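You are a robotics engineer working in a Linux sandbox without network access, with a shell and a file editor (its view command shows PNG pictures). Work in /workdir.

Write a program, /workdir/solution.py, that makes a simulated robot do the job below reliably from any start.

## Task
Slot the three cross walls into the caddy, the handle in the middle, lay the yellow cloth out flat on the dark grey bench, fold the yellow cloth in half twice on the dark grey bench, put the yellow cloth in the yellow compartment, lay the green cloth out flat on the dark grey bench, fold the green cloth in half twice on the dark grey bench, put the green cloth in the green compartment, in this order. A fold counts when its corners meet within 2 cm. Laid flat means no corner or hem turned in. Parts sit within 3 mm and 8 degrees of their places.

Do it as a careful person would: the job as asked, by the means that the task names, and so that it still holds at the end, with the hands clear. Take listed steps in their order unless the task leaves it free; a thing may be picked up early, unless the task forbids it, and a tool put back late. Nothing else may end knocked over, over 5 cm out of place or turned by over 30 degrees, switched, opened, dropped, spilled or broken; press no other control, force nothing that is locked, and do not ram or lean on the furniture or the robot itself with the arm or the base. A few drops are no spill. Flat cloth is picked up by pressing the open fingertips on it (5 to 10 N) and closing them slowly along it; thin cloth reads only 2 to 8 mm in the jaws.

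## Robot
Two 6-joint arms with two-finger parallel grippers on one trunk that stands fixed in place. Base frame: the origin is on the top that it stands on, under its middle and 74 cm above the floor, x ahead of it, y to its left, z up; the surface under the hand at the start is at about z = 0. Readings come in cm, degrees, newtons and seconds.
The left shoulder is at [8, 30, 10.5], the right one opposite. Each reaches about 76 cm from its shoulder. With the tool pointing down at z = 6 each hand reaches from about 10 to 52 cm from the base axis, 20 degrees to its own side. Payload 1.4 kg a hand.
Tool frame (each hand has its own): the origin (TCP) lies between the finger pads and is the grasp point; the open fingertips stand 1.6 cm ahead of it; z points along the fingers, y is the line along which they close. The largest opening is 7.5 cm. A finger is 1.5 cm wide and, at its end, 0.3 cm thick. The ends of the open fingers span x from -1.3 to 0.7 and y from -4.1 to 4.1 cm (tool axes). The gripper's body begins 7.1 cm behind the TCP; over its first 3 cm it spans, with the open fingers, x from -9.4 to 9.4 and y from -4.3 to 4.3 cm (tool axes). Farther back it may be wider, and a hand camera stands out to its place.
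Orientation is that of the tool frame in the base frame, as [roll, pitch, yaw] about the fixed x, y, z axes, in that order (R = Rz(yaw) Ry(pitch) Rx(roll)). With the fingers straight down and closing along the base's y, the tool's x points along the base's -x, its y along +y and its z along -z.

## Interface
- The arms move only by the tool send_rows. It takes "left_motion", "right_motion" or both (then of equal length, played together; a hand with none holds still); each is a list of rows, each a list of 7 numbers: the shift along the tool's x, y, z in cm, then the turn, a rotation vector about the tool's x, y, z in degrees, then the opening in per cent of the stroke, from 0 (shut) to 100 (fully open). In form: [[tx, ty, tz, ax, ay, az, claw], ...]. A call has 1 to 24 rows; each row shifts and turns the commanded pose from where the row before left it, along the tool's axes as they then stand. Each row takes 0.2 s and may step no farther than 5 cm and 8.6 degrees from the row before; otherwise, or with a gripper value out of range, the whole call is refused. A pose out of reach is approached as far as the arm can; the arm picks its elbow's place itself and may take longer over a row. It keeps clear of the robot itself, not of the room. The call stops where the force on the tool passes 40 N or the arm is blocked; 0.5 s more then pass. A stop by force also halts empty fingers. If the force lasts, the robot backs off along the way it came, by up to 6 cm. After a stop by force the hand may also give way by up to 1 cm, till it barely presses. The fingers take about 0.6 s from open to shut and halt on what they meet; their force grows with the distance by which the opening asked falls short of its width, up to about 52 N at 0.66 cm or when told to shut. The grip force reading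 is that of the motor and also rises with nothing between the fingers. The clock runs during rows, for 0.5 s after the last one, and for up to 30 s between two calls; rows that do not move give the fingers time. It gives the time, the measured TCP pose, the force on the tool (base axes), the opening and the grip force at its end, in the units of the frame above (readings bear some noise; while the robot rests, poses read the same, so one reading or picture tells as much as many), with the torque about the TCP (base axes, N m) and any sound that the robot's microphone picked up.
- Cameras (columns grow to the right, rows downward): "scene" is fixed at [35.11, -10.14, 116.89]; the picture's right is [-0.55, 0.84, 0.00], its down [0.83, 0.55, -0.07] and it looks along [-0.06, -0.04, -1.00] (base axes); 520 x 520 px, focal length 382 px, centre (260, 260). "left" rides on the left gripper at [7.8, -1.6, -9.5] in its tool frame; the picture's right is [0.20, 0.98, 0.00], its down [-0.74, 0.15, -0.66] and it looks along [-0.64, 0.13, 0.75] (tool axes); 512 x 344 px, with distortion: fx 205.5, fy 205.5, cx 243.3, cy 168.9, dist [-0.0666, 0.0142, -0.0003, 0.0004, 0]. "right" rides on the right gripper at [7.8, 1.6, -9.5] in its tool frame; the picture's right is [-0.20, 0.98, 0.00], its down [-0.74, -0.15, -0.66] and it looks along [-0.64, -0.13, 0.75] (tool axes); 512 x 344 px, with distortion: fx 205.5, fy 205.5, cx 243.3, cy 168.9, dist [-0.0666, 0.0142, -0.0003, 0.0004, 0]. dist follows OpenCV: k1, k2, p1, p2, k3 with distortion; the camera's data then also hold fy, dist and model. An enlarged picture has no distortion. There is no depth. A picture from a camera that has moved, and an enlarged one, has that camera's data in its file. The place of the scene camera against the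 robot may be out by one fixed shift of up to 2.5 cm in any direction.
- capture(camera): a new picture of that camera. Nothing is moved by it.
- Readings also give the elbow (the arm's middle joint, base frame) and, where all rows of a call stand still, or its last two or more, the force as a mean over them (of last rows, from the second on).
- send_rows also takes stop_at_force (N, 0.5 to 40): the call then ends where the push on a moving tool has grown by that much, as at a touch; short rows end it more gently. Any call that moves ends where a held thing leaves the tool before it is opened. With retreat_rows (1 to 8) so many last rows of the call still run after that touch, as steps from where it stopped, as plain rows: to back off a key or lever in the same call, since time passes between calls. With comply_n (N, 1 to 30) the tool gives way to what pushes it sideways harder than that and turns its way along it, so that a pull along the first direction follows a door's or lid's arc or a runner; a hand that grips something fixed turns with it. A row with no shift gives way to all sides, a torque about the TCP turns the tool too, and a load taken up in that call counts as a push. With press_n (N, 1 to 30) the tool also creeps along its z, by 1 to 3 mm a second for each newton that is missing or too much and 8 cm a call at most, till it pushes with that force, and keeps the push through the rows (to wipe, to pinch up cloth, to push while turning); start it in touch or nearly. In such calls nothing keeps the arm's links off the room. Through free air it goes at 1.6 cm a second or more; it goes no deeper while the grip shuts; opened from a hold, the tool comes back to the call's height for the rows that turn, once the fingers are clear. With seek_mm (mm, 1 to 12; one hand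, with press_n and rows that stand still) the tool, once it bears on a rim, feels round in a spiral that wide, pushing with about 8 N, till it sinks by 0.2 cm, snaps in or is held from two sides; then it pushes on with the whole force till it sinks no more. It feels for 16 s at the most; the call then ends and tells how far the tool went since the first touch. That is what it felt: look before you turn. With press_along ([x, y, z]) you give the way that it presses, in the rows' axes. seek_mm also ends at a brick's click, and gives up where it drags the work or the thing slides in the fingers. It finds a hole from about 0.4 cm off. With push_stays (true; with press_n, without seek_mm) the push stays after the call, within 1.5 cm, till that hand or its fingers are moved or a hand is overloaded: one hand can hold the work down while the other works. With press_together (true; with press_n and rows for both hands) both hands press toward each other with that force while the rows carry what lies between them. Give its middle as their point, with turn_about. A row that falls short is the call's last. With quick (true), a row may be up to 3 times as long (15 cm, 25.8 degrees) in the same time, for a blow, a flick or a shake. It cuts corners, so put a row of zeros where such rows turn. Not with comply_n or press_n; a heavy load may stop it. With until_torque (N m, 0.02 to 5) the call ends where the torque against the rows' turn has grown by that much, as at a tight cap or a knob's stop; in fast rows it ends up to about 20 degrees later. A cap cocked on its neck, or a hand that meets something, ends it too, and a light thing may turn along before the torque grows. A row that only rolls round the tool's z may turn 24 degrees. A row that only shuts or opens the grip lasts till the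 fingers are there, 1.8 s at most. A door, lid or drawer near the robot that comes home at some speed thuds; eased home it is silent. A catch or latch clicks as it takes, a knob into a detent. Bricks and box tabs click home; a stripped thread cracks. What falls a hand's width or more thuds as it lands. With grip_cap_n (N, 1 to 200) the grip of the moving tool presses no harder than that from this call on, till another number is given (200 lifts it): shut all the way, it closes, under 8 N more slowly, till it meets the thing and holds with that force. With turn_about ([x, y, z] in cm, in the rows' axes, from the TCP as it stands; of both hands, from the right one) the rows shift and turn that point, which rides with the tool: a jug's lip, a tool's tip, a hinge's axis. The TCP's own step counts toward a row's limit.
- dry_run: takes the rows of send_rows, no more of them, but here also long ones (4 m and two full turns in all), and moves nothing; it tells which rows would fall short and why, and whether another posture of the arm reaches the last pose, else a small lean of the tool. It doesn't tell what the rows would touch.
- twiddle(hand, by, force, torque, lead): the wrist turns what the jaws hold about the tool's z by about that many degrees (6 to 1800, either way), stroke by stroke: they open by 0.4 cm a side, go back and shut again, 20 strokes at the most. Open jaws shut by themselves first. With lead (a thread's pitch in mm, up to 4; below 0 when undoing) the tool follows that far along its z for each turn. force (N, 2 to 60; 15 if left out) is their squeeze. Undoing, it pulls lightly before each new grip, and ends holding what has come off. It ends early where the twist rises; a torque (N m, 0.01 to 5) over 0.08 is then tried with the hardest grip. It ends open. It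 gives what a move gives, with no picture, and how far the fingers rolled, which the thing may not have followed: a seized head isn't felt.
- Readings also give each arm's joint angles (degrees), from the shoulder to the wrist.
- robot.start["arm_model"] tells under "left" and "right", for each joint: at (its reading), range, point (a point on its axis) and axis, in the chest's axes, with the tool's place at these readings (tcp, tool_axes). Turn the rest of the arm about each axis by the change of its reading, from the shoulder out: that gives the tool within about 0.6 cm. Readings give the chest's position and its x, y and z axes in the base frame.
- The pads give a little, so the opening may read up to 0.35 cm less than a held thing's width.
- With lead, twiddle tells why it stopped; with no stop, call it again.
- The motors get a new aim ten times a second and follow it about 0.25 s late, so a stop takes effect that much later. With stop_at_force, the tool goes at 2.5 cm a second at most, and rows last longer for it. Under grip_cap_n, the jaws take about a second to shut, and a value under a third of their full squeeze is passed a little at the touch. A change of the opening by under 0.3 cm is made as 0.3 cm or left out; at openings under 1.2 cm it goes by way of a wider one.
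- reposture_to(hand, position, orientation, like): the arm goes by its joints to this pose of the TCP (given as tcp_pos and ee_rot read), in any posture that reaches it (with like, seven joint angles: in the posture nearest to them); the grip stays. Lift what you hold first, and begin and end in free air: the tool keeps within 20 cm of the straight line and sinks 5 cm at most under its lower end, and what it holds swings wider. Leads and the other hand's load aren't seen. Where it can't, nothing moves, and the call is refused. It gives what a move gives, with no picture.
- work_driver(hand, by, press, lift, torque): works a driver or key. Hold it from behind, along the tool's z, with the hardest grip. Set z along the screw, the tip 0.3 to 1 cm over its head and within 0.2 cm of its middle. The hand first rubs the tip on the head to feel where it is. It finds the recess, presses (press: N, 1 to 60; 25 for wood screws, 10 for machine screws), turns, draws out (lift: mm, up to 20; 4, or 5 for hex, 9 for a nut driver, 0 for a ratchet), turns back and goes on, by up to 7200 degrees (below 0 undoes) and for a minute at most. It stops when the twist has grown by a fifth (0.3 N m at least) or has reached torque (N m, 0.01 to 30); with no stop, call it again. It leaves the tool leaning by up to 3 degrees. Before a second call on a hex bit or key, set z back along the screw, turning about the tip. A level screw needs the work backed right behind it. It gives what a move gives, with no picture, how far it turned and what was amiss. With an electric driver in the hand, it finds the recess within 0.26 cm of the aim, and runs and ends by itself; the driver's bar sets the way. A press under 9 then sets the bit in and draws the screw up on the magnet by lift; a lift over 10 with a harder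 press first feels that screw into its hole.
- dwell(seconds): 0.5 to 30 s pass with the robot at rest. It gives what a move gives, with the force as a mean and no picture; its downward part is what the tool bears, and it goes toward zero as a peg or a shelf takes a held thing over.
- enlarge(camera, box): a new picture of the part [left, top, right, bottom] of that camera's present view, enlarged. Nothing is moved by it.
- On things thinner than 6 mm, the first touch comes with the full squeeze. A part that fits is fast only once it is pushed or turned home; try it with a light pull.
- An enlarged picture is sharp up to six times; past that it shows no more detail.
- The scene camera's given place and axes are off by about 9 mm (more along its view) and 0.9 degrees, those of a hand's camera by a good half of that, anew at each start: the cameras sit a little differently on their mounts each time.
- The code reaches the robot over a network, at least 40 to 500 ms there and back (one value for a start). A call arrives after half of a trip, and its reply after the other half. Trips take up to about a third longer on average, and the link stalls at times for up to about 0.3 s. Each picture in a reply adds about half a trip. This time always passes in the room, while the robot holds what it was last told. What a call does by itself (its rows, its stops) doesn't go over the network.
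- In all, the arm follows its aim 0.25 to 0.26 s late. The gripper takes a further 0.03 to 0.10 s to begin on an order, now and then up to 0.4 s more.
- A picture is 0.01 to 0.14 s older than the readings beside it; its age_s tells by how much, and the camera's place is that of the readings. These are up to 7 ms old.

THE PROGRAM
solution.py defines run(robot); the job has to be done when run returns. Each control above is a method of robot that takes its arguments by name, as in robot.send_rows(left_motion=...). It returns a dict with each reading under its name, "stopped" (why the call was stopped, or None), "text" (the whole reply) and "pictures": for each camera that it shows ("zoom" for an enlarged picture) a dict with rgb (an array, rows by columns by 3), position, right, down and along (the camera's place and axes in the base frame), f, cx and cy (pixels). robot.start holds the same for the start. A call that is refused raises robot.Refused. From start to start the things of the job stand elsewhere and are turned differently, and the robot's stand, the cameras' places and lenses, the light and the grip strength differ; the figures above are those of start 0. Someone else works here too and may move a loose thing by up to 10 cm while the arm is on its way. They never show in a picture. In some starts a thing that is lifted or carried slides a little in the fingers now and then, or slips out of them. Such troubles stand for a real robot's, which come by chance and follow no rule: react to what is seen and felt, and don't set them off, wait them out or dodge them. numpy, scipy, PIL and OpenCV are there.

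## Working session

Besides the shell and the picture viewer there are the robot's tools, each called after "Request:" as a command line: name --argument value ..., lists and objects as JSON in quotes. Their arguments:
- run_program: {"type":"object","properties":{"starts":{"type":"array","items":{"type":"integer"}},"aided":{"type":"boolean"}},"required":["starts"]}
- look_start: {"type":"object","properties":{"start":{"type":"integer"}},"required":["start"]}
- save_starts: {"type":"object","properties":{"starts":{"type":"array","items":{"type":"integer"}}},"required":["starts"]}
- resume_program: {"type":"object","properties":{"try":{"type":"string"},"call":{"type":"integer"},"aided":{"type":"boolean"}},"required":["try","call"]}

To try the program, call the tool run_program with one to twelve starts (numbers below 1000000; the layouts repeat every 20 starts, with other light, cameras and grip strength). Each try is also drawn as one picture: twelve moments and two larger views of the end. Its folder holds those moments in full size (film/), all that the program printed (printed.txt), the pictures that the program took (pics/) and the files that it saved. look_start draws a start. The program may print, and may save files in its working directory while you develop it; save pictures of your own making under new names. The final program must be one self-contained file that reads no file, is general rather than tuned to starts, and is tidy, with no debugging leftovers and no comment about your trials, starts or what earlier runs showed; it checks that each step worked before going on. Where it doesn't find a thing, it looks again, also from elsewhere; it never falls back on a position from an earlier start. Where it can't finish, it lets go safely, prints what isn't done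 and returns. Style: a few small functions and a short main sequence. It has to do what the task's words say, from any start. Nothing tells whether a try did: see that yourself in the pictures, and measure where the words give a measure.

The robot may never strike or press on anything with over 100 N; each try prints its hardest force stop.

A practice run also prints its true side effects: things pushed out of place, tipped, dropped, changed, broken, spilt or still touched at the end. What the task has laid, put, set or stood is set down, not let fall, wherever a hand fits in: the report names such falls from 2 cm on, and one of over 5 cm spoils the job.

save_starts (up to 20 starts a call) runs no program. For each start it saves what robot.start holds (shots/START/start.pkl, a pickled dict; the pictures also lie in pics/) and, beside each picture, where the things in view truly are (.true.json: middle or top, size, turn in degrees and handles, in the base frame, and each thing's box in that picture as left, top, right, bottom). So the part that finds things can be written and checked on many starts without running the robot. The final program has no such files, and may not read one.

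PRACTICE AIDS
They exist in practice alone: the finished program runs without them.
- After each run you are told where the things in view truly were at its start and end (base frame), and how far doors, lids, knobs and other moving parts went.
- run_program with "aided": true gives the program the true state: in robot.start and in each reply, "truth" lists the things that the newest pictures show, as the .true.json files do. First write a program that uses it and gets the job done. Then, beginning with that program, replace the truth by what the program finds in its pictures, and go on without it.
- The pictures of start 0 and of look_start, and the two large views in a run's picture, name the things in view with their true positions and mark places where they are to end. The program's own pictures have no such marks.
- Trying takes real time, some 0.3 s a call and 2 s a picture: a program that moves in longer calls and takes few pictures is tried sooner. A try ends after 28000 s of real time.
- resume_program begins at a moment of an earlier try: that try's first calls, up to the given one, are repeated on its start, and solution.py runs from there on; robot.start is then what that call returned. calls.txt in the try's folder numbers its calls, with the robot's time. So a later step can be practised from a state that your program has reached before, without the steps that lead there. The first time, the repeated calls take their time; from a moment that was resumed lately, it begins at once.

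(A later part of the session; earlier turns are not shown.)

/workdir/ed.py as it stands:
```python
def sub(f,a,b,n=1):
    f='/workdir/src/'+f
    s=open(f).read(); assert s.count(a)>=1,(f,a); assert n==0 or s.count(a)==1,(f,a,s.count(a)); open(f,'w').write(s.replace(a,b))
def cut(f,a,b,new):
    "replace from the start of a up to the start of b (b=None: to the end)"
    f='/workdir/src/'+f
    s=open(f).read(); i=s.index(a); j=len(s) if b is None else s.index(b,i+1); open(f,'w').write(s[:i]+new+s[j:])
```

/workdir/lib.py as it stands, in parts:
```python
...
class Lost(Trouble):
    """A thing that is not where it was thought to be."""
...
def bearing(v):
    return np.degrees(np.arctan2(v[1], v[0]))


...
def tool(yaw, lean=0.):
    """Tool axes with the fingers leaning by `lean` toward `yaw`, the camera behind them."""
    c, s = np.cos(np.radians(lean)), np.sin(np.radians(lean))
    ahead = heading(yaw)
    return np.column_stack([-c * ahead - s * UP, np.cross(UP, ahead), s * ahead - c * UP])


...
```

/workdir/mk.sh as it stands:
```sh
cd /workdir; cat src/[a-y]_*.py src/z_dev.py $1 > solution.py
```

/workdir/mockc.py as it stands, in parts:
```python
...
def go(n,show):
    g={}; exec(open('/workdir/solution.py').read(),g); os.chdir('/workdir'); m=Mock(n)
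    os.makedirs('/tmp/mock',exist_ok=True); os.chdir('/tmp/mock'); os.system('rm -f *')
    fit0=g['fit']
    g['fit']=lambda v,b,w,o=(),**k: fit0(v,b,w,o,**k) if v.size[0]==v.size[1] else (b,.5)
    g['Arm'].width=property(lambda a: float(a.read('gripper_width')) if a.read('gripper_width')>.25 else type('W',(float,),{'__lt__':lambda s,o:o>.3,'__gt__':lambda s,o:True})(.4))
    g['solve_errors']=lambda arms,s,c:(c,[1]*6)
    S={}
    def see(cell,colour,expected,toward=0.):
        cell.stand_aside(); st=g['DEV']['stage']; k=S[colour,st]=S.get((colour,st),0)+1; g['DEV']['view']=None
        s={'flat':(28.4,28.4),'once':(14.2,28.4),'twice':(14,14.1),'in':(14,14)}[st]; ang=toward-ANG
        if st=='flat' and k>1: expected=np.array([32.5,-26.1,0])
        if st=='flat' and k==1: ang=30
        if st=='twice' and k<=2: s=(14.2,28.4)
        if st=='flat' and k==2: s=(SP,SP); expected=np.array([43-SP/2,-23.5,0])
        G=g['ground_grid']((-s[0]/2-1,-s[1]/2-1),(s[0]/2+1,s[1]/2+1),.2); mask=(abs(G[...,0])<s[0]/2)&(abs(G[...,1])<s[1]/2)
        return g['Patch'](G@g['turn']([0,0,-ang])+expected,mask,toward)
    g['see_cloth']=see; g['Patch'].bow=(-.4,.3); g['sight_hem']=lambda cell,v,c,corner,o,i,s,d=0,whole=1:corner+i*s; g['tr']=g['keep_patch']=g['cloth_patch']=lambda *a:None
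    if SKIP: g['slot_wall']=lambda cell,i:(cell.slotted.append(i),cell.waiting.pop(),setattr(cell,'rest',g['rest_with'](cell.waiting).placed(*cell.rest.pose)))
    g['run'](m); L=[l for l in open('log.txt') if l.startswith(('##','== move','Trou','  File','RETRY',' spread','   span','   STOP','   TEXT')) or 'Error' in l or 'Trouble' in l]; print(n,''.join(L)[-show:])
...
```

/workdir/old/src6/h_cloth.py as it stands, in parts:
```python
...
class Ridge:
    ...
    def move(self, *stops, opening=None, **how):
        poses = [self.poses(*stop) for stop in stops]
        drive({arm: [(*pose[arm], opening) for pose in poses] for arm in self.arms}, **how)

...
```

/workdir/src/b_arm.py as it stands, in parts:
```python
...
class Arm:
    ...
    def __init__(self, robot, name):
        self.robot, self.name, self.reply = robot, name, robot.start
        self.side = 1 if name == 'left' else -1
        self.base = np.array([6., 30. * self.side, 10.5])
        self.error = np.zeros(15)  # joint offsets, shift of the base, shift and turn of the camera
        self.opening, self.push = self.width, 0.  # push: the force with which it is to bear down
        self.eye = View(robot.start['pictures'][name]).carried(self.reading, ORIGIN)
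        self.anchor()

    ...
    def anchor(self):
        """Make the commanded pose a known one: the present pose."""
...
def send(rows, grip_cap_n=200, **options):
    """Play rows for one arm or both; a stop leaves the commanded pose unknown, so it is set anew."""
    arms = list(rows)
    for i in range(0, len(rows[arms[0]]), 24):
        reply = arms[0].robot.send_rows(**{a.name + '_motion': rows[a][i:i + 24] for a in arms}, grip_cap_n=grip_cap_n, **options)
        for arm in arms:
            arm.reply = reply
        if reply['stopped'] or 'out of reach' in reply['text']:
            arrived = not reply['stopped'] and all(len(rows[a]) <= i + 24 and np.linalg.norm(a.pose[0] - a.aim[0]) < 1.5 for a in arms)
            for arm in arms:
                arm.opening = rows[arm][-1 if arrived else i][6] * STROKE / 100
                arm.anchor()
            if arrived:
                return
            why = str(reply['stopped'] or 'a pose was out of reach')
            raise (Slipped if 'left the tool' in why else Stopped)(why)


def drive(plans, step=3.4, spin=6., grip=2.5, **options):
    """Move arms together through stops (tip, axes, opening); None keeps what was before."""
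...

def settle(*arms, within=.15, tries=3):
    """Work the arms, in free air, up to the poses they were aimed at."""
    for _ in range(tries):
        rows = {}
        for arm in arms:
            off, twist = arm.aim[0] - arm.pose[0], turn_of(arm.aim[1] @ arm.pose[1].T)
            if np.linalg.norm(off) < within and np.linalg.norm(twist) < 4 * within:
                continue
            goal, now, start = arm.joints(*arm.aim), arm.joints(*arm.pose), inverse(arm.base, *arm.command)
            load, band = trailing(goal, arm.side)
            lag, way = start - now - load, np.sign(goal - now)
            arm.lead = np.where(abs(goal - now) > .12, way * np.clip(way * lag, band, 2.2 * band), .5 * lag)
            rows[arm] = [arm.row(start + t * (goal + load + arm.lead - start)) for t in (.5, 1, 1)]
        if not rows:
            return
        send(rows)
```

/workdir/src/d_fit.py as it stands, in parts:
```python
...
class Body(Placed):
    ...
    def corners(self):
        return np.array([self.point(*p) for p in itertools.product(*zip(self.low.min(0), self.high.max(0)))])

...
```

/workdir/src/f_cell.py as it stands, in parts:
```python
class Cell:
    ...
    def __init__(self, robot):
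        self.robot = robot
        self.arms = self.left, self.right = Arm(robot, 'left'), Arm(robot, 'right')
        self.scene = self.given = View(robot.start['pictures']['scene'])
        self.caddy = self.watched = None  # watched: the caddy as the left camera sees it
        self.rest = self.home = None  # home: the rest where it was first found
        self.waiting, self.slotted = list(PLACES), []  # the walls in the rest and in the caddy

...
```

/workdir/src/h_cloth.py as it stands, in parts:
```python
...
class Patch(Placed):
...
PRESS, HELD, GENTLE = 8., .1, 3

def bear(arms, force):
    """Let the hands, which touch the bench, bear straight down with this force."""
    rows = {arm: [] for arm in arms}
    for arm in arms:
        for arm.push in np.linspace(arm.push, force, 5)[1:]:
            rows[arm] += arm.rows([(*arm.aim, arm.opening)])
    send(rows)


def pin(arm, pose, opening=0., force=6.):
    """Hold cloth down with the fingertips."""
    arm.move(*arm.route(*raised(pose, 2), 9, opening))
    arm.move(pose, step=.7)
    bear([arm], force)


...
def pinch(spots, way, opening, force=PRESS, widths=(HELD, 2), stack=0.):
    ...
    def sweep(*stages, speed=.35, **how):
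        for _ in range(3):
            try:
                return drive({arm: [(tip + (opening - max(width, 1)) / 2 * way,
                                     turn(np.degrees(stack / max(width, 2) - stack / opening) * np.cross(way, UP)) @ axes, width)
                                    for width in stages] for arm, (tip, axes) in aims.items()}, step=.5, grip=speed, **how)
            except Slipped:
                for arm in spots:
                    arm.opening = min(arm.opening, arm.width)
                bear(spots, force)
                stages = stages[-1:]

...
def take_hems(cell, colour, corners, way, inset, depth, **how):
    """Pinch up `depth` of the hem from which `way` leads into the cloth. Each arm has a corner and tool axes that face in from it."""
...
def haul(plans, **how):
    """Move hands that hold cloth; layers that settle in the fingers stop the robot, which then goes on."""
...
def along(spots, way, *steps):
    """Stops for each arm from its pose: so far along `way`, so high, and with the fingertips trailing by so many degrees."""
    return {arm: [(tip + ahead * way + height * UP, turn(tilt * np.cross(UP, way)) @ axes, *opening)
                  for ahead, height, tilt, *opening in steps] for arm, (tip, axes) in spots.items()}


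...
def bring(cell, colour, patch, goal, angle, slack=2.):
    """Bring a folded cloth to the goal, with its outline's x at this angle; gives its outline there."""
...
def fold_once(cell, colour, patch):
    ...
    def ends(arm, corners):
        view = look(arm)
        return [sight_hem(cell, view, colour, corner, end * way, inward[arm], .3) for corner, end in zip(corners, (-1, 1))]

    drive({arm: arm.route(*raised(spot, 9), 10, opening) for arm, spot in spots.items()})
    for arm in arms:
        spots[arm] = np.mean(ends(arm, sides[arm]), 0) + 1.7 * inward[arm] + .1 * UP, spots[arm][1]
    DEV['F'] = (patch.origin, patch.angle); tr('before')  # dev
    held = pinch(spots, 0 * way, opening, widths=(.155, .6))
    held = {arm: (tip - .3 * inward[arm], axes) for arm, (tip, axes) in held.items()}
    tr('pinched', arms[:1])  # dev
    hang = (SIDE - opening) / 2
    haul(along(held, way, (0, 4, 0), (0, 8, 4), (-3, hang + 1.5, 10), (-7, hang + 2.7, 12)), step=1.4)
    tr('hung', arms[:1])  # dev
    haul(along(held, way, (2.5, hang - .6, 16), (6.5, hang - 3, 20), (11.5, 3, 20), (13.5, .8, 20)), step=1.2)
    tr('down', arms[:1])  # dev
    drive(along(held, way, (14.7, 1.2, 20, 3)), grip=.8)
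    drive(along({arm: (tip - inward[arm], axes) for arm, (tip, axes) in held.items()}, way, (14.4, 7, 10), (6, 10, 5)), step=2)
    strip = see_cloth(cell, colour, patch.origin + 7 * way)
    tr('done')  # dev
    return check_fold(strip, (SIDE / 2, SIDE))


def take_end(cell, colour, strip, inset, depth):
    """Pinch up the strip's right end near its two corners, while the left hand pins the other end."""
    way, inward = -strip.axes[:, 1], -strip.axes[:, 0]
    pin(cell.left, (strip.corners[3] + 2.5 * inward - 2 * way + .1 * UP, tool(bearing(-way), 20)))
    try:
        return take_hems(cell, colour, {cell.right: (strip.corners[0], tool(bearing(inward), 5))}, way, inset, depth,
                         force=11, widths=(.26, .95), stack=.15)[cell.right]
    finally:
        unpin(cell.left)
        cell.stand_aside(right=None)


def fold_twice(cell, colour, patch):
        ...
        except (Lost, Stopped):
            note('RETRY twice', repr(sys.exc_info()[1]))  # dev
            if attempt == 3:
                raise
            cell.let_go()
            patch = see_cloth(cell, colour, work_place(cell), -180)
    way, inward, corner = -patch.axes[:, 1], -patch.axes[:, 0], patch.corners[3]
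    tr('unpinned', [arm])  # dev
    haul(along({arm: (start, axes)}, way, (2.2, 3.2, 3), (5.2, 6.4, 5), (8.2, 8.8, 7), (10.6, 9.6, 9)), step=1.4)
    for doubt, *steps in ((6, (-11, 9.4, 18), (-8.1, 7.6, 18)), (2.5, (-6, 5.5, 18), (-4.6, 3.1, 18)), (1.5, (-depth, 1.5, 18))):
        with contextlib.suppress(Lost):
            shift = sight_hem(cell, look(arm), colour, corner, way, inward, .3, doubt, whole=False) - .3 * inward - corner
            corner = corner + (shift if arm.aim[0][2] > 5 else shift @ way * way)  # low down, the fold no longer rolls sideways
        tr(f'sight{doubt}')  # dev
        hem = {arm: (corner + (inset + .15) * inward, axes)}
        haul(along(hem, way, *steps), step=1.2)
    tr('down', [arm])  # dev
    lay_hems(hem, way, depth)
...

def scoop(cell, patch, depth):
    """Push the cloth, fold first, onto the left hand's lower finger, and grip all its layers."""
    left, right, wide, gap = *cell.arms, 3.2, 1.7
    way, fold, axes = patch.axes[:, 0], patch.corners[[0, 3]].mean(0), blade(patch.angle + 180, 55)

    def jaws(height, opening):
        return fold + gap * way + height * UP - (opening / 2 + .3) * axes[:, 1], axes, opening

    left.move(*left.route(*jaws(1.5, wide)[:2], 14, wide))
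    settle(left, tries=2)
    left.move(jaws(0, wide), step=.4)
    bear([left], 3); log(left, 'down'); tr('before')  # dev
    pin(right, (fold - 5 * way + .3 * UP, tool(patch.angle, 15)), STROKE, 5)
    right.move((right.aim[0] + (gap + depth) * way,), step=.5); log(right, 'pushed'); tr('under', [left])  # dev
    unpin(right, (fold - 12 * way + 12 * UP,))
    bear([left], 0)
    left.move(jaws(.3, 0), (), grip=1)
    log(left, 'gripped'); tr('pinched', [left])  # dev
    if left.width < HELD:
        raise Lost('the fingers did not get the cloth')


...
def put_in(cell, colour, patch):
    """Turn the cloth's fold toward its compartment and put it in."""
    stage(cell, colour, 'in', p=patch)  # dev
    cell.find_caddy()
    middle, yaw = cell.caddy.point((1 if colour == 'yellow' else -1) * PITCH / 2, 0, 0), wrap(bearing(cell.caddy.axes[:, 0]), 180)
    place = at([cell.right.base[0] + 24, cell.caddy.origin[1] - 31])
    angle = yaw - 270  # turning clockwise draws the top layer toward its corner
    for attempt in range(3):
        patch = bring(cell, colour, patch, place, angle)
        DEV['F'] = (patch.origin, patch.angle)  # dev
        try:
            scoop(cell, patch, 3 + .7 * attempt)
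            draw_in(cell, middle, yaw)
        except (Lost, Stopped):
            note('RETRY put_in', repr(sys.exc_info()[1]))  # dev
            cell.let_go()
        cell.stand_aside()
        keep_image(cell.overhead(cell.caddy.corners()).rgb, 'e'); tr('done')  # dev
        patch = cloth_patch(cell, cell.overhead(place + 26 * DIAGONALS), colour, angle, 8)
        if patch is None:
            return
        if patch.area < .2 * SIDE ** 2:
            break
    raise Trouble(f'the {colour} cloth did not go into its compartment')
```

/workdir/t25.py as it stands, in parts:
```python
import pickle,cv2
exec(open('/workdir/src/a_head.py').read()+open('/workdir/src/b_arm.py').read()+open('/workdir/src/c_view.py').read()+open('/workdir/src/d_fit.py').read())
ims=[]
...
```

```bash
cd /workdir && PYTHONPATH=. python3 - <<'E'
from ed import *
sub('b_arm.py','''        self.opening, self.push = self.width, 0.  # push: the force with which it is to bear down
''','''        self.opening, self.push = self.width, 0.  # push: the force with which it is to bear down
        self.other = None
''')
sub('f_cell.py','''        self.scene = self.given''','''        self.left.other, self.right.other = self.right, self.left
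        self.scene = self.given''')
sub('b_arm.py','''    """Play rows for one arm or both; a stop leaves the commanded pose unknown, so it is set anew."""
    arms = list(rows)
''','''    """Play rows for one arm or both; a stop leaves the commanded poses unknown, so they are set anew."""
    arms, idle = list(rows), next(iter(rows)).other
''')
sub('b_arm.py','''            if arrived:
                return
''','''            if arrived:
                return
            if idle.push:
                idle.reply, force = reply, idle.push
                idle.anchor()
                bear([idle], force)
''')
cut('h_cloth.py','def bear(arms, force):','def pin(','')
sub('b_arm.py','''def settle(*arms''','''def bear(arms, force):
    """Let the hands, which touch the bench, bear straight down with this force."""
    rows = {arm: [] for arm in arms}
    for arm in arms:
        for arm.push in np.linspace(arm.push, force, 5)[1:]:
            rows[arm] += arm.rows([(*arm.aim, arm.opening)])
    send(rows)


def settle(*arms''')
sub('h_cloth.py','(tip + (opening - max(width, 1)) / 2 * way,','(tip + .6 * (opening - max(width, 1)) * way,')
sub('h_cloth.py','widths=(.155, .6)','widths=(.155, .3)')
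sub('h_cloth.py','(-7, hang + 2.7, 12))','(-9, hang + 2.7, 12))')
sub('h_cloth.py','(2.5, hang - .6, 16), (6.5, hang - 3, 20), (11.5, 3, 20), (13.5, .8, 20))','(.5, hang - .6, 16), (4.7, hang - 3, 20), (10.7, 3.2, 20), (13.5, .8, 20))')
sub('h_cloth.py','''        return take_hems(cell, colour, {cell.right: (strip.corners[0], tool(bearing(inward), 5))}, way, inset, depth,
                         force=11, widths=(.26, .95), stack=.15)[cell.right]
''','''        held = take_hems(cell, colour, {cell.right: (strip.corners[0], tool(bearing(inward), 5))}, way, inset, depth,
                         force=11, widths=(.26, .95), stack=.15)
        haul(along(held, way, (1.7, 3.3, 3)), step=1.4)
        return held[cell.right]
''')
sub('h_cloth.py','''(2.2, 3.2, 3), (5.2, 6.4, 5), (8.2, 8.8, 7), (10.6, 9.6, 9)), step=1.4)''','''(4.5, 6.3, 5), (7.7, 8.3, 7), (10.4, 9, 9)), step=1.4)''')
sub('h_cloth.py','''((6, (-11, 9.4, 18), (-8.1, 7.6, 18)), (2.5, (-6, 5.5, 18), (-4.6, 3.1, 18)),''','''((6, (-11, 8.8, 18), (-8.1, 6.9, 18)), (2.5, (-6.2, 4.8, 18), (-4.7, 2.7, 18)),''')
sub('h_cloth.py','''def scoop(cell, patch, depth):''','''def scoop(cell, patch, depth, least):''')
sub('h_cloth.py','''    if left.width < HELD:
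        raise Lost('the fingers did not get the cloth')''','''    if left.width < least:
        raise Lost('the fingers did not get all the layers')''')
sub('h_cloth.py','''    for attempt in range(3):
        patch = bring(cell, colour, patch, place, angle)''','''    for depth, least in ((3.2, .19), (3.9, .18), (4.6, HELD), (4.6, HELD)):
        patch = bring(cell, colour, patch, place, angle)''')
sub('h_cloth.py','scoop(cell, patch, 3 + .7 * attempt)','scoop(cell, patch, depth, least)')
E
cat ed.py; diff -r old/src19 src | head -120; bash mk.sh e43.py; (time SP=28.4 python3 mockc.py 500 0 5) 2>&1 | tail -30
```

```text
def sub(f,a,b,n=1):
    f='/workdir/src/'+f
    s=open(f).read(); assert s.count(a)>=1,(f,a); assert n==0 or s.count(a)==1,(f,a,s.count(a)); open(f,'w').write(s.replace(a,b))
def cut(f,a,b,new):
    "replace from the start of a up to the start of b (b=None: to the end)"
    f='/workdir/src/'+f
    s=open(f).read(); i=s.index(a); j=len(s) if b is None else s.index(b,i+1); open(f,'w').write(s[:i]+new+s[j:])
diff -r old/src19/b_arm.py src/b_arm.py
55a56
>         self.other = None
164,165c165,166
<     """Play rows for one arm or both; a stop leaves the commanded pose unknown, so it is set anew."""
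<     arms = list(rows)
---
>     """Play rows for one arm or both; a stop leaves the commanded poses unknown, so they are set anew."""
>     arms, idle = list(rows), next(iter(rows)).other
176a178,181
>             if idle.push:
>                 idle.reply, force = reply, idle.push
>                 idle.anchor()
>                 bear([idle], force)
198a204,212
> 
> 
> def bear(arms, force):
>     """Let the hands, which touch the bench, bear straight down with this force."""
>     rows = {arm: [] for arm in arms}
>     for arm in arms:
>         for arm.push in np.linspace(arm.push, force, 5)[1:]:
>             rows[arm] += arm.rows([(*arm.aim, arm.opening)])
>     send(rows)
diff -r old/src19/f_cell.py src/f_cell.py
8a9
>         self.left.other, self.right.other = self.right, self.left
diff -r old/src19/h_cloth.py src/h_cloth.py
114,122d113
< def bear(arms, force):
<     """Let the hands, which touch the bench, bear straight down with this force."""
<     rows = {arm: [] for arm in arms}
<     for arm in arms:
<         for arm.push in np.linspace(arm.push, force, 5)[1:]:
<             rows[arm] += arm.rows([(*arm.aim, arm.opening)])
<     send(rows)
< 
< 
168c159
<                 return drive({arm: [(tip + (opening - max(width, 1)) / 2 * way,
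---
>                 return drive({arm: [(tip + .6 * (opening - max(width, 1)) * way,
403c394
<     held = pinch(spots, 0 * way, opening, widths=(.155, .6))
---
>     held = pinch(spots, 0 * way, opening, widths=(.155, .3))
407c398
<     haul(along(held, way, (0, 4, 0), (0, 8, 4), (-3, hang + 1.5, 10), (-7, hang + 2.7, 12)), step=1.4)
---
>     haul(along(held, way, (0, 4, 0), (0, 8, 4), (-3, hang + 1.5, 10), (-9, hang + 2.7, 12)), step=1.4)
409c400
<     haul(along(held, way, (2.5, hang - .6, 16), (6.5, hang - 3, 20), (11.5, 3, 20), (13.5, .8, 20)), step=1.2)
---
>     haul(along(held, way, (.5, hang - .6, 16), (4.7, hang - 3, 20), (10.7, 3.2, 20), (13.5, .8, 20)), step=1.2)
423,424c414,417
<         return take_hems(cell, colour, {cell.right: (strip.corners[0], tool(bearing(inward), 5))}, way, inset, depth,
<                          force=11, widths=(.26, .95), stack=.15)[cell.right]
---
>         held = take_hems(cell, colour, {cell.right: (strip.corners[0], tool(bearing(inward), 5))}, way, inset, depth,
>                          force=11, widths=(.26, .95), stack=.15)
>         haul(along(held, way, (1.7, 3.3, 3)), step=1.4)
>         return held[cell.right]
447,448c440,441
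<     haul(along({arm: (start, axes)}, way, (2.2, 3.2, 3), (5.2, 6.4, 5), (8.2, 8.8, 7), (10.6, 9.6, 9)), step=1.4)
<     for doubt, *steps in ((6, (-11, 9.4, 18), (-8.1, 7.6, 18)), (2.5, (-6, 5.5, 18), (-4.6, 3.1, 18)), (1.5, (-depth, 1.5, 18))):
---
>     haul(along({arm: (start, axes)}, way, (4.5, 6.3, 5), (7.7, 8.3, 7), (10.4, 9, 9)), step=1.4)
>     for doubt, *steps in ((6, (-11, 8.8, 18), (-8.1, 6.9, 18)), (2.5, (-6.2, 4.8, 18), (-4.7, 2.7, 18)), (1.5, (-depth, 1.5, 18))):
472c465
< def scoop(cell, patch, depth):
---
> def scoop(cell, patch, depth, least):
490,491c483,484
<     if left.width < HELD:
<         raise Lost('the fingers did not get the cloth')
---
>     if left.width < least:
>         raise Lost('the fingers did not get all the layers')
514c507
<     for attempt in range(3):
---
>     for depth, least in ((3.2, .19), (3.9, .18), (4.6, HELD), (4.6, HELD)):
518c511
<             scoop(cell, patch, 3 + .7 * attempt)
---
>             scoop(cell, patch, depth, least)
RETRY fold Lost('the fingers did not get all the layers')
## yellow_flat call 230 t=328.2
## yellow_once call 231 t=333.0
RETRY fold Lost('the fingers did not get all the layers')
## yellow_flat call 260 t=370.8
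## yellow_once call 261 t=375.6
RETRY fold Lost('the fingers did not get all the layers')
  File "<string>", line 1676, in run
  File "<string>", line 1656, in stow_cloth
  File "<string>", line 1652, in fold_cloth
Trouble: the yellow cloth could not be folded

Gave up: the yellow cloth could not be folded. Not done: fold and put away the yellow cloth, fold and put away the green cloth, put the wall rest back, draw the hands clear
5 llow_once call 198 t=284.2
RETRY fold Lost('the fingers did not get all the layers')
## yellow_flat call 227 t=322.0
## yellow_once call 228 t=326.8
RETRY fold Lost('the fingers did not get all the layers')
## yellow_flat call 257 t=364.6
## yellow_once call 258 t=369.4
RETRY fold Lost('the fingers did not get all the layers')
  File "<string>", line 1676, in run
  File "<string>", line 1656, in stow_cloth
  File "<string>", line 1652, in fold_cloth
Trouble: the yellow cloth could not be folded


real	0m28.390s
user	0m28.222s
sys	0m0.528s
```

```bash
cd /workdir && PYTHONPATH=. python3 - <<'E'
from ed import *
sub('h_cloth.py','''    if left.width < least:
''','''    if left.width < least:
        left.move(jaws(.3, wide), (jaws(.3, wide)[0] - 3 * axes[:, 2],), step=1, grip=1)
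''')
E
sed -i 's/})(.4))/})(.28))/; s/lambda s,o:o>.3,/lambda s,o:o>.28,/' mockc.py; bash mk.sh e43.py; (time SP=28.4 python3 mockc.py 500 0 5) 2>&1 | tail -30
```

```text
All done.
0 == move rest [ 22.3  -14.16   0.75] [ -0.     0.   -30.38] -> [ -5.84 -43.1    0.75] [ -0.     0.   -12.12]
## yellow_flat call 155 t=201.2
## yellow_once call 171 t=247.8
## yellow_twice call 195 t=292.6
## yellow_in call 294 t=478.4
## green_flat call 387 t=662.2
## green_once call 403 t=705.6
## green_twice call 427 t=750.4
## green_in call 526 t=936.2
== move rest [ -5.52 -43.07   0.75] [ -0.     0.   -10.26] -> [ 22.3  -14.16   0.75] [ -0.     0.   -30.38]
## end call 633 t=1155.2

All done.
5 == move rest [ 26.81 -22.21   0.75] [  -0.      0.   -106.16] -> [ -5.2  -40.7    0.75] [ -0.     0.   -46.31]
## yellow_flat call 152 t=195.2
## yellow_once call 168 t=241.6
## yellow_twice call 192 t=286.4
## yellow_in call 291 t=472.2
## green_flat call 384 t=655.8
## green_once call 400 t=699.0
## green_twice call 424 t=743.8
## green_in call 523 t=929.6
== move rest [ -5.12 -40.46   0.75] [ -0.     0.   -45.61] -> [ 26.81 -22.21   0.75] [  -0.      0.   -106.16]
## end call 630 t=1150.8


real	0m43.070s
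user	0m43.952s
sys	0m0.375s
```

```bash
cd /workdir && grep -l "left_tcp_pos" runs/00*/printed.txt | head -3; grep -h -A14 "^t:" runs/00[3-6]*/printed.txt | head -40 | cut -c1-160; grep -n "tcp_pos" mock.py
```

```text
runs/003_start0/printed.txt
10:        s.r=dict(s.r); s.r[hand+'_tcp_pos']=position; s.r[hand+'_ee_rot']=orientation; return s._rep()
17:            p=np.array(s.r[h+'_tcp_pos']); R=Rot.from_euler('xyz',s.r[h+'_ee_rot'],degrees=True)
21:            s.r[h+'_tcp_pos']=p.tolist(); s.r[h+'_ee_rot']=R.as_euler('xyz',degrees=True).tolist(); s.r[h+'_gripper_width']=max(.2,m[-1][6]*.075)
```

```bash
cd /workdir && grep -n "tcp_pos" runs/003_start0/printed.txt | cut -c1-260 | head -12
```

```text
11:left_tcp_pos: [39.86, 29.27, 11.69]
19:right_tcp_pos: [28.61, -14.58, 15.77]
32:left_tcp_pos: [39.86, 29.27, 11.69]
40:right_tcp_pos: [28.35, -14.59, 15.66]
53:left_tcp_pos: [39.86, 29.28, 11.69]
61:right_tcp_pos: [30.12, -0.65, 13.16]
75:left_tcp_pos: [39.86, 29.27, 11.69]
83:right_tcp_pos: [29.95, -0.63, 12.37]
96:left_tcp_pos: [39.86, 29.28, 11.69]
104:right_tcp_pos: [20.92, -6.23, 12.8]
117:left_tcp_pos: [39.86, 29.28, 11.69]
125:right_tcp_pos: [21.0, -6.06, 12.86]
```

Request:
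run_program --starts '[196,197,198,199,200,201,202,203,207,212,213,214]' --aided true

```text
start 196: the program ran to its end; ended at 912 s after 509 calls; force stops 0; side effects: none; picture: runs/085_start196/film.png
truly, at the start (base frame, cm): end wall middle [33.1, -17.7, 2.3], turned 162.0 degrees; handle wall middle [34.1, -14.7, 3.6], turned 162.0 degrees; end wall middle [35.0, -11.6, 2.3], turned 162.0 degrees; yellow cloth middle [38.7, -65.3, 0.0], its own corners [[51.7, -81.3, 0.1], [54.7, -53.3, 0.1], [26.5, -49.9, 0.1], [23.6, -77.9, 0.1]], 100% lying open; yellow compartment top [40.4, 5.5, 0.5], turned 90.0 degrees; green cloth middle [13.8, -69.7, 0.1], its own corners [[27.8, -84.9, 0.1], [29.0, -56.7, 0.1], [0.7, -55.1, 0.1], [-0.5, -83.2, 0.1]], 100% lying open; green compartment top [21.6, 5.5, 0.5], turned 90.0 degrees; wall rest middle [34.1, -14.7, 0.8], turned 72.0 degrees; cloth caddy middle [31.0, 5.5, 2.0], turned 90.0 degrees
truly, at the end (base frame, cm): end wall middle [49.5, 5.4, 2.3], turned -90.0 degrees; handle wall middle [30.8, 5.5, 3.6], turned -90.0 degrees; end wall middle [12.0, 5.6, 2.3], turned -90.0 degrees; yellow cloth middle [39.7, 5.0, 0.9], its own corners [[46.1, -2.5, 0.7], [46.1, -2.4, 1.2], [45.9, -1.5, 1.3], [45.3, -1.6, 0.6]], 28% lying open; dark grey bench top [18.5, -29.0, 0.0], turned 90.0 degrees; yellow compartment top [40.2, 5.5, 0.5], turned 90.0 degrees; green cloth middle [21.1, 5.1, 0.8], its own corners [[27.8, -2.1, 0.8], [27.8, -1.9, 0.9], [27.2, -1.2, 1.4], [27.3, -1.2, 0.6]], 27% lying open; green compartment top [21.4, 5.5, 0.5], turned 90.0 degrees; cloth caddy middle [30.8, 5.5, 2.0], turned 90.0 degrees; wipes carton middle [-8.0, 24.0, 5.5], turned 86.0 degrees
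All done.

start 197: the program ran to its end; ended at 1195 s after 613 calls; force stops 0; side effects: none; picture: runs/085_start197/film.png
truly, at the start (base frame, cm): end wall middle [24.5, -17.5, 2.3], turned 176.0 degrees; handle wall middle [24.7, -14.3, 3.6], turned 176.0 degrees; end wall middle [24.9, -11.1, 2.3], turned 176.0 degrees; yellow cloth middle [39.9, -69.3, 0.1], its own corners [[56.5, -81.5, 0.1], [52.3, -53.7, 0.1], [24.2, -57.5, 0.1], [28.4, -85.3, 0.3]], 100% lying open; yellow compartment top [40.4, 5.5, 0.5], turned 90.0 degrees; green cloth middle [14.5, -60.7, 0.1], its own corners [[29.5, -74.9, 0.2], [28.7, -46.7, 0.1], [0.4, -47.1, 0.1], [1.2, -75.2, 0.1]], 100% lying open; green compartment top [21.6, 5.5, 0.5], turned 90.0 degrees; wall rest middle [24.7, -14.3, 0.8], turned 86.0 degrees; cloth caddy middle [31.0, 5.5, 2.0], turned 90.0 degrees
truly, at the end (base frame, cm): end wall middle [49.3, 5.6, 2.3], turned -90.0 degrees; handle wall middle [30.6, 5.5, 3.6], turned -90.0 degrees; end wall middle [11.8, 5.3, 2.3], turned -89.0 degrees; yellow cloth middle [39.4, 5.2, 0.8], its own corners [[46.3, -2.0, 0.8], [45.7, -1.9, 1.1], [45.4, -1.3, 1.2], [45.7, -1.3, 0.6]], 27% lying open; dark grey bench top [18.5, -29.0, 0.0], turned 90.0 degrees; yellow compartment top [40.0, 5.6, 0.5], turned 90.0 degrees; green cloth middle [20.8, 5.0, 0.9], its own corners [[27.8, -1.9, 0.9], [26.9, -2.1, 1.5], [26.3, -1.3, 1.8], [27.2, -1.0, 0.6]], 27% lying open; green compartment top [21.2, 5.4, 0.5], turned 90.0 degrees; cloth caddy middle [30.6, 5.5, 2.0], turned 90.0 degrees; wipes carton middle [-8.0, 24.0, 5.5], turned 86.0 degrees
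All done.

start 198: the program ran to its end; ended at 992 s after 556 calls; force stops 0; side effects: none; picture: runs/085_start198/film.png
truly, at the start (base frame, cm): end wall middle [25.7, -16.9, 2.3], turned -172.0 degrees; handle wall middle [25.2, -13.7, 3.6], turned -172.0 degrees; end wall middle [24.8, -10.5, 2.3], turned -172.0 degrees; yellow cloth middle [35.4, -58.3, 0.0], its own corners [[46.9, -75.4, 0.1], [52.4, -47.8, 0.1], [24.6, -41.8, 0.1], [19.2, -69.4, 0.1]], 100% lying open; dark grey bench top [13.5, -29.0, 0.0], turned 90.0 degrees; yellow compartment top [35.4, 5.5, 0.5], turned 90.0 degrees; green cloth middle [8.0, -67.5, 0.1], its own corners [[22.6, -82.1, 0.1], [22.6, -54.0, 0.2], [-5.7, -53.4, 0.1], [-5.8, -81.6, 0.1]], 100% lying open; green compartment top [16.6, 5.5, 0.5], turned 90.0 degrees; wall rest middle [25.2, -13.7, 0.8], turned 98.0 degrees; cloth caddy middle [26.0, 5.5, 2.0], turned 90.0 degrees
truly, at the end (base frame, cm): end wall middle [44.8, 5.5, 2.3], turned -90.0 degrees; handle wall middle [26.0, 5.5, 3.6], turned -90.0 degrees; end wall middle [7.2, 5.6, 2.3], turned -90.0 degrees; yellow cloth middle [35.8, 5.2, 0.8], its own corners [[42.6, -2.1, 0.7], [41.8, -2.1, 1.1], [41.7, -1.2, 1.3], [42.0, -1.2, 0.6]], 27% lying open; dark grey bench top [13.5, -29.0, 0.0], turned 90.0 degrees; yellow compartment top [35.4, 5.5, 0.5], turned 90.0 degrees; green cloth middle [16.4, 5.0, 0.8], its own corners [[22.8, -2.5, 0.9], [22.6, -2.2, 1.3], [22.4, -1.4, 1.7], [22.3, -1.5, 0.6]], 28% lying open; green compartment top [16.6, 5.5, 0.5], turned 90.0 degrees; cloth caddy middle [26.0, 5.5, 2.0], turned 90.0 degrees; wall rest middle [25.6, -13.8, 0.8], turned 99.0 degrees
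All done.

start 199: the program ran to its end; ended at 1082 s after 624 calls; force stops 0; side effects: none; picture: runs/085_start199/film.png
truly, at the start (base frame, cm): end wall middle [27.3, -24.2, 2.3], turned 147.0 degrees; handle wall middle [29.1, -21.5, 3.6], turned 147.0 degrees; end wall middle [30.8, -18.9, 2.3], turned 147.0 degrees; yellow cloth middle [33.5, -59.9, 0.0], its own corners [[46.8, -75.7, 0.1], [49.2, -47.6, 0.1], [21.0, -44.7, 0.1], [18.6, -72.8, 0.1]], 100% lying open; dark grey bench top [13.5, -29.0, 0.0], turned 90.0 degrees; yellow compartment top [35.4, 5.5, 0.5], turned 90.0 degrees; green cloth middle [7.6, -60.8, 0.1], its own corners [[23.3, -74.2, 0.1], [21.1, -46.1, 0.2], [-7.2, -47.9, 0.1], [-5.0, -76.0, 0.1]], 100% lying open; green compartment top [16.6, 5.5, 0.5], turned 90.0 degrees; wall rest middle [29.1, -21.5, 0.8], turned 57.0 degrees; cloth caddy middle [26.0, 5.5, 2.0], turned 90.0 degrees
truly, at the end (base frame, cm): end wall middle [44.7, 5.1, 2.3], turned -91.0 degrees; handle wall middle [26.0, 5.6, 3.6], turned -91.0 degrees; end wall middle [7.2, 6.0, 2.3], turned -91.0 degrees; yellow cloth middle [35.2, 5.0, 0.8], its own corners [[41.7, -2.6, 0.8], [41.4, -2.3, 1.3], [41.0, -1.6, 1.3], [41.2, -1.7, 0.6]], 28% lying open; dark grey bench top [13.5, -29.0, 0.0], turned 90.0 degrees; yellow compartment top [35.4, 5.4, 0.5], turned 89.0 degrees; green cloth middle [16.1, 5.6, 0.8], its own corners [[23.2, -1.6, 0.7], [22.4, -1.7, 0.9], [22.1, -0.7, 1.3], [22.6, -0.6, 0.6]], 28% lying open; green compartment top [16.6, 5.9, 0.5], turned 89.0 degrees; cloth caddy middle [26.0, 5.6, 2.0], turned 89.0 degrees; wall rest middle [29.0, -21.6, 0.8], turned 57.0 degrees; wipes carton middle [-13.0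, 24.0, 5.5], turned 86.0 degrees
All done.

start 200: the program ran to its end; ended at 1030 s after 497 calls; force stops 0; side effects: none; picture: runs/085_start200/film.png
truly, at the start (base frame, cm): end wall middle [27.3, -18.4, 2.3], turned 165.0 degrees; handle wall middle [28.1, -15.3, 3.6], turned 165.0 degrees; end wall middle [28.9, -12.2, 2.3], turned 165.0 degrees; yellow cloth middle [43.2, -65.6, 0.0], its own corners [[59.5, -76.8, -2.7], [54.6, -49.3, 0.1], [26.7, -54.8, 0.1], [32.8, -82.3, 0.3]], 100% lying open; dark grey bench top [18.5, -29.0, 0.0], turned 90.0 degrees; yellow compartment top [40.4, 5.5, 0.5], turned 90.0 degrees; green cloth middle [15.8, -65.2, 0.1], its own corners [[25.3, -83.5, 0.1], [33.9, -56.8, 0.1], [7.1, -47.6, 0.1], [-1.6, -74.4, 0.1]], 100% lying open; green compartment top [21.6, 5.5, 0.5], turned 90.0 degrees; wall rest middle [28.1, -15.3, 0.8], turned 75.0 degrees; cloth caddy middle [31.0, 5.5, 2.0], turned 90.0 degrees
truly, at the end (base frame, cm): end wall middle [49.7, 5.5, 2.3], turned -90.0 degrees; handle wall middle [30.9, 5.6, 3.6], turned -90.0 degrees; end wall middle [12.1, 5.6, 2.3], turned -90.0 degrees; yellow cloth middle [40.2, 5.6, 0.8], its own corners [[47.0, -1.8, 0.7], [46.3, -1.7, 1.2], [46.1, -0.7, 1.5], [46.4, -1.1, 0.6]], 27% lying open; dark grey bench top [18.5, -29.0, 0.0], turned 90.0 degrees; yellow compartment top [40.2, 5.5, 0.5], turned 90.0 degrees; green cloth middle [21.6, 5.5, 0.8], its own corners [[28.7, -1.7, 0.7], [27.9, -1.7, 1.0], [27.7, -0.8, 1.5], [28.2, -0.9, 0.6]], 27% lying open; green compartment top [21.4, 5.5, 0.5], turned 90.0 degrees; cloth caddy middle [30.8, 5.5, 2.0], turned 90.0 degrees; wipes carton middle [-8.0, 24.0, 5.5], turned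 86.0 degrees
All done.

start 201: the program ran to its end; ended at 954 s after 539 calls; force stops 0; side effects: none; picture: runs/085_start201/film.png
truly, at the start (base frame, cm): end wall middle [19.2, -18.5, 2.3], turned 155.0 degrees; handle wall middle [20.5, -15.6, 3.6], turned 155.0 degrees; end wall middle [21.9, -12.7, 2.3], turned 155.0 degrees; yellow cloth middle [38.9, -61.6, 0.0], its own corners [[54.2, -75.4, 0.1], [52.8, -47.3, 0.1], [24.5, -48.3, 0.1], [25.8, -76.4, 0.1]], 100% lying open; yellow compartment top [40.4, 5.5, 0.5], turned 90.0 degrees; green cloth middle [13.1, -65.6, 0.1], its own corners [[29.8, -77.7, 0.1], [25.4, -49.9, 0.2], [-2.7, -53.9, 0.1], [1.7, -81.7, 0.1]], 100% lying open; green compartment top [21.6, 5.5, 0.5], turned 90.0 degrees; wall rest middle [20.5, -15.6, 0.8], turned 65.0 degrees; cloth caddy middle [31.0, 5.5, 2.0], turned 90.0 degrees
truly, at the end (base frame, cm): end wall middle [49.9, 5.4, 2.3], turned -90.0 degrees; handle wall middle [31.1, 5.6, 3.6], turned -90.0 degrees; end wall middle [12.3, 5.6, 2.3], turned -90.0 degrees; yellow cloth middle [40.1, 5.1, 0.8], its own corners [[46.3, -2.6, 0.8], [46.4, -2.2, 1.0], [46.3, -1.4, 1.6], [45.8, -1.5, 0.6]], 28% lying open; dark grey bench top [18.5, -29.0, 0.0], turned 90.0 degrees; yellow compartment top [40.5, 5.5, 0.5], turned 90.0 degrees; green cloth middle [21.5, 5.1, 0.9], its own corners [[28.4, -2.0, 0.7], [27.4, -2.4, 1.4], [27.3, -1.2, 1.7], [27.7, -1.1, 0.6]], 27% lying open; green compartment top [21.7, 5.6, 0.5], turned 90.0 degrees; cloth caddy middle [31.1, 5.5, 2.0], turned 90.0 degrees; wipes carton middle [-8.0, 24.0, 5.5], turned 86.0 degrees; wall rest middle [20.7, -16.3, 0.8], turned 64.0 degrees
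All done.

start 202: the program ran to its end; ended at 1161 s after 577 calls; force stops 0; side effects: none; picture: runs/085_start202/film.png
truly, at the start (base frame, cm): end wall middle [29.9, -26.4, 2.3], turned 157.0 degrees; handle wall middle [31.1, -23.4, 3.6], turned 157.0 degrees; end wall middle [32.3, -20.5, 2.3], turned 157.0 degrees; yellow cloth middle [36.7, -59.3, 0.1], its own corners [[49.9, -75.1, 0.1], [52.5, -47.1, 0.1], [24.3, -44.0, 0.1], [21.7, -72.0, 0.3]], 100% lying open; dark grey bench top [13.5, -29.0, 0.0], turned 90.0 degrees; yellow compartment top [35.4, 5.5, 0.5], turned 90.0 degrees; green cloth middle [6.9, -61.0, 0.0], its own corners [[19.7, -77.2, 0.1], [23.0, -49.2, 0.1], [-5.1, -45.4, 0.1], [-8.4, -73.4, 0.1]], 100% lying open; green compartment top [16.6, 5.5, 0.5], turned 90.0 degrees; wall rest middle [31.1, -23.4, 0.8], turned 67.0 degrees; cloth caddy middle [26.0, 5.5, 2.0], turned 90.0 degrees
truly, at the end (base frame, cm): end wall middle [44.6, 5.2, 2.3], turned -90.0 degrees; handle wall middle [25.8, 5.3, 3.6], turned -90.0 degrees; end wall middle [7.1, 5.4, 2.3], turned -90.0 degrees; yellow cloth middle [35.0, 4.8, 0.8], its own corners [[42.2, -2.4, 0.7], [41.4, -2.4, 0.9], [41.1, -1.3, 1.3], [41.5, -1.6, 0.6]], 28% lying open; dark grey bench top [13.5, -29.0, 0.0], turned 90.0 degrees; yellow compartment top [35.3, 5.3, 0.5], turned 90.0 degrees; green cloth middle [16.6, 5.3, 0.8], its own corners [[24.0, -1.7, 0.7], [23.0, -1.8, 0.9], [22.6, -0.9, 1.3], [23.5, -0.9, 0.6]], 27% lying open; green compartment top [16.5, 5.4, 0.5], turned 90.0 degrees; cloth caddy middle [25.9, 5.3, 2.0], turned 90.0 degrees; wall rest middle [30.9, -24.0, 0.8], turned 65.0 degrees
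All done.

start 203: the program ran to its end; ended at 1094 s after 653 calls; force stops 0; side effects: none; picture: runs/085_start203/film.png
truly, at the start (base frame, cm): end wall middle [26.5, -19.2, 2.3], turned 162.0 degrees; handle wall middle [27.4, -16.2, 3.6], turned 162.0 degrees; end wall middle [28.4, -13.1, 2.3], turned 162.0 degrees; yellow cloth middle [43.9, -64.1, 0.0], its own corners [[55.8, -81.0, 0.1], [58.3, -53.3, -3.7], [32.8, -47.8, 0.1], [27.9, -75.6, 0.1]], 100% lying open; yellow compartment top [40.4, 5.5, 0.5], turned 90.0 degrees; green cloth middle [14.5, -67.4, 0.0], its own corners [[28.9, -82.1, 0.1], [29.3, -54.0, 0.1], [0.9, -53.2, 0.1], [0.6, -81.3, 0.1]], 100% lying open; green compartment top [21.6, 5.5, 0.5], turned 90.0 degrees; wall rest middle [27.4, -16.2, 0.8], turned 72.0 degrees; cloth caddy middle [31.0, 5.5, 2.0], turned 90.0 degrees
truly, at the end (base frame, cm): end wall middle [49.8, 5.1, 2.3], turned -90.0 degrees; handle wall middle [31.0, 5.4, 3.6], turned -90.0 degrees; end wall middle [12.2, 5.5, 2.3], turned -90.0 degrees; yellow cloth middle [39.9, 4.9, 0.8], its own corners [[45.8, -3.0, 0.8], [45.9, -2.7, 1.0], [45.8, -1.8, 1.0], [45.4, -1.9, 0.6]], 27% lying open; dark grey bench top [18.5, -29.0, 0.0], turned 90.0 degrees; yellow compartment top [40.4, 5.3, 0.5], turned 90.0 degrees; green cloth middle [21.5, 4.6, 0.9], its own corners [[27.4, -3.2, 0.7], [27.6, -3.0, 1.2], [27.4, -2.1, 1.2], [26.9, -1.9, 0.6]], 27% lying open; green compartment top [21.6, 5.4, 0.5], turned 90.0 degrees; cloth caddy middle [31.0, 5.3, 2.0], turned 90.0 degrees; wipes carton middle [-8.0, 24.0, 5.5], turned 86.0 degrees; wall rest middle [27.6, -16.6, 0.8], turned 71.0 degrees
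All done.

start 207: the program ran to its end; ended at 921 s after 510 calls; force stops 0; side effects: none; picture: runs/085_start207/film.png
truly, at the start (base frame, cm): end wall middle [27.3, -17.7, 2.3], turned -145.0 degrees; handle wall middle [25.5, -15.1, 3.6], turned -145.0 degrees; end wall middle [23.7, -12.5, 2.3], turned -145.0 degrees; yellow cloth middle [35.9, -66.9, 0.1], its own corners [[48.9, -82.9, 0.1], [51.8, -54.9, 0.1], [23.7, -51.5, 0.1], [20.8, -79.5, 0.3]], 100% lying open; dark grey bench top [13.5, -29.0, 0.0], turned 90.0 degrees; yellow compartment top [35.4, 5.5, 0.5], turned 90.0 degrees; green cloth middle [10.4, -60.7, 0.1], its own corners [[24.0, -76.2, 0.1], [25.9, -48.1, 0.1], [-2.4, -45.8, 0.1], [-4.2, -73.8, 0.1]], 100% lying open; green compartment top [16.6, 5.5, 0.5], turned 90.0 degrees; wall rest middle [25.5, -15.1, 0.8], turned 125.0 degrees; cloth caddy middle [26.0, 5.5, 2.0], turned 90.0 degrees
truly, at the end (base frame, cm): end wall middle [44.7, 5.6, 2.3], turned -90.0 degrees; handle wall middle [25.9, 5.6, 3.6], turned -90.0 degrees; end wall middle [7.1, 5.6, 2.3], turned -90.0 degrees; yellow cloth middle [34.6, 5.4, 0.9], its own corners [[41.4, -1.8, 0.7], [41.0, -1.9, 0.7], [40.5, -1.2, 1.5], [40.9, -0.6, 0.6]], 27% lying open; dark grey bench top [13.5, -29.0, 0.0], turned 90.0 degrees; yellow compartment top [35.3, 5.5, 0.5], turned 90.0 degrees; green cloth middle [15.2, 5.5, 0.9], its own corners [[22.0, -1.6, 0.7], [21.9, -1.5, 0.9], [21.5, -1.1, 1.4], [21.3, -0.6, 0.6]], 27% lying open; green compartment top [16.5, 5.5, 0.5], turned 90.0 degrees; cloth caddy middle [25.9, 5.5, 2.0], turned 90.0 degrees
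All done.

start 212: the program ran to its end; ended at 769 s after 461 calls; force stops 0; side effects: none; picture: runs/085_start212/film.png
truly, at the start (base frame, cm): end wall middle [31.0, -28.2, 2.3], turned -157.0 degrees; handle wall middle [29.8, -25.2, 3.6], turned -157.0 degrees; end wall middle [28.6, -22.3, 2.3], turned -157.0 degrees; yellow cloth middle [34.8, -60.8, 0.1], its own corners [[50.5, -73.8, 0.1], [48.0, -45.9, 0.1], [19.7, -48.5, 0.1], [22.5, -75.9, 0.3]], 100% lying open; dark grey bench top [13.5, -29.0, 0.0], turned 90.0 degrees; yellow compartment top [35.4, 5.5, 0.5], turned 90.0 degrees; green cloth middle [12.9, -63.9, 1.2], its own corners [[7.0, -74.7, 0.2], [21.0, -71.8, 0.1], [21.6, -55.2, 0.1], [2.6, -53.2, 0.1]], 43% lying open; green compartment top [16.6, 5.5, 0.5], turned 90.0 degrees; wall rest middle [29.8, -25.2, 0.8], turned 113.0 degrees; cloth caddy middle [26.0, 5.5, 2.0], turned 90.0 degrees
truly, at the end (base frame, cm): end wall middle [44.8, 5.3, 2.3], turned -90.0 degrees; handle wall middle [26.0, 5.4, 3.6], turned -90.0 degrees; end wall middle [7.2, 5.6, 2.3], turned -90.0 degrees; yellow cloth middle [35.0, 5.4, 0.8], its own corners [[41.9, -1.8, 0.7], [41.6, -1.6, 0.8], [40.9, -1.0, 1.2], [41.3, -1.0, 0.6]], 27% lying open; dark grey bench top [13.5, -29.0, 0.0], turned 90.0 degrees; yellow compartment top [35.4, 5.4, 0.5], turned 90.0 degrees; green cloth middle [24.0, -27.5, 0.2], its own corners [[31.6, -41.8, 0.4], [30.2, -13.9, 0.3], [29.8, -13.3, 0.3], [30.9, -41.0, 0.1]], 53% lying open; green compartment top [16.6, 5.5, 0.5], turned 90.0 degrees; cloth caddy middle [26.0, 5.5, 2.0], turned 90.0 degrees; wall rest middle [-10.3, -41.0, 0.8], turned -92.0 degrees
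Gave up: the green cloth could not be folded. Not done: fold and put away the green cloth, put the wall rest back, draw the hands clear

start 213: the program ran to its end; ended at 977 s after 554 calls; force stops 0; side effects: none; picture: runs/085_start213/film.png
truly, at the start (base frame, cm): end wall middle [30.5, -18.9, 2.3], turned -151.0 degrees; handle wall middle [29.0, -16.1, 3.6], turned -151.0 degrees; end wall middle [27.4, -13.2, 2.3], turned -151.0 degrees; yellow cloth middle [39.6, -58.9, 0.1], its own corners [[54.4, -73.1, 0.1], [53.8, -45.0, 0.1], [25.4, -45.5, 0.1], [26.1, -72.8, 0.3]], 100% lying open; dark grey bench top [18.5, -29.0, 0.0], turned 90.0 degrees; yellow compartment top [40.4, 5.5, 0.5], turned 90.0 degrees; green cloth middle [17.9, -63.9, 1.2], its own corners [[12.0, -74.7, 0.2], [26.0, -71.8, 0.1], [26.5, -55.1, 0.1], [7.6, -53.2, 0.1]], 43% lying open; green compartment top [21.6, 5.5, 0.5], turned 90.0 degrees; wall rest middle [29.0, -16.1, 0.8], turned 119.0 degrees; cloth caddy middle [31.0, 5.5, 2.0], turned 90.0 degrees
truly, at the end (base frame, cm): end wall middle [48.5, 5.1, 2.3], turned -90.0 degrees; handle wall middle [29.7, 5.5, 3.6], turned -90.0 degrees; end wall middle [10.8, 5.4, 2.3], turned -90.0 degrees; yellow cloth middle [38.7, 5.0, 0.9], its own corners [[45.2, -2.4, 0.7], [44.4, -2.7, 1.4], [44.4, -1.5, 1.5], [44.7, -1.3, 0.6]], 28% lying open; dark grey bench top [18.5, -29.0, 0.0], turned 90.0 degrees; yellow compartment top [39.0, 5.3, 0.5], turned 90.0 degrees; green cloth middle [19.5, 5.3, 0.9], its own corners [[26.0, -2.3, 0.9], [25.6, -2.2, 0.9], [25.2, -1.4, 1.4], [25.5, -1.2, 0.6]], 27% lying open; green compartment top [20.2, 5.4, 0.5], turned 90.0 degrees; cloth caddy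 middle [29.6, 5.4, 2.0], turned 90.0 degrees; wipes carton middle [-8.0, 24.0, 5.5], turned 86.0 degrees
All done.

start 214: the program ran to its end; ended at 1035 s after 554 calls; force stops 0; side effects: none; picture: runs/085_start214/film.png
truly, at the start (base frame, cm): end wall middle [27.7, -18.9, 2.3], turned -152.0 degrees; handle wall middle [26.2, -16.1, 3.6], turned -152.0 degrees; end wall middle [24.7, -13.3, 2.3], turned -152.0 degrees; yellow cloth middle [38.1, -68.7, 0.0], its own corners [[53.0, -83.0, -0.1], [52.4, -54.8, 0.1], [24.0, -55.0, 0.1], [24.7, -83.1, 0.3]], 100% lying open; dark grey bench top [13.5, -29.0, 0.0], turned 90.0 degrees; yellow compartment top [35.4, 5.5, 0.5], turned 90.0 degrees; green cloth middle [13.0, -62.0, 0.1], its own corners [[28.6, -75.5, 0.1], [26.6, -47.4, 0.1], [-1.8, -49.0, 0.1], [0.3, -77.1, 0.1]], 100% lying open; green compartment top [16.6, 5.5, 0.5], turned 90.0 degrees; wall rest middle [26.2, -16.1, 0.8], turned 118.0 degrees; cloth caddy middle [26.0, 5.5, 2.0], turned 90.0 degrees
truly, at the end (base frame, cm): end wall middle [44.9, 5.2, 2.3], turned -91.0 degrees; handle wall middle [26.1, 5.6, 3.6], turned -91.0 degrees; end wall middle [7.3, 5.7, 2.3], turned -91.0 degrees; yellow cloth middle [34.9, 5.5, 0.8], its own corners [[41.7, -1.6, 0.7], [41.1, -1.6, 0.8], [40.7, -1.1, 1.0], [41.0, -1.2, 0.6]], 27% lying open; dark grey bench top [13.5, -29.0, 0.0], turned 90.0 degrees; yellow compartment top [35.5, 5.4, 0.5], turned 89.0 degrees; green cloth middle [15.9, 5.4, 0.9], its own corners [[22.1, -2.3, 0.7], [22.1, -1.8, 1.4], [22.3, -0.9, 1.8], [21.5, -1.0, 0.6]], 27% lying open; green compartment top [16.7, 5.6, 0.5], turned 89.0 degrees; cloth caddy middle [26.1, 5.5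, 2.0], turned 89.0 degrees; wipes carton middle [-13.0, 24.0, 5.5], turned 86.0 degrees
All done.
```

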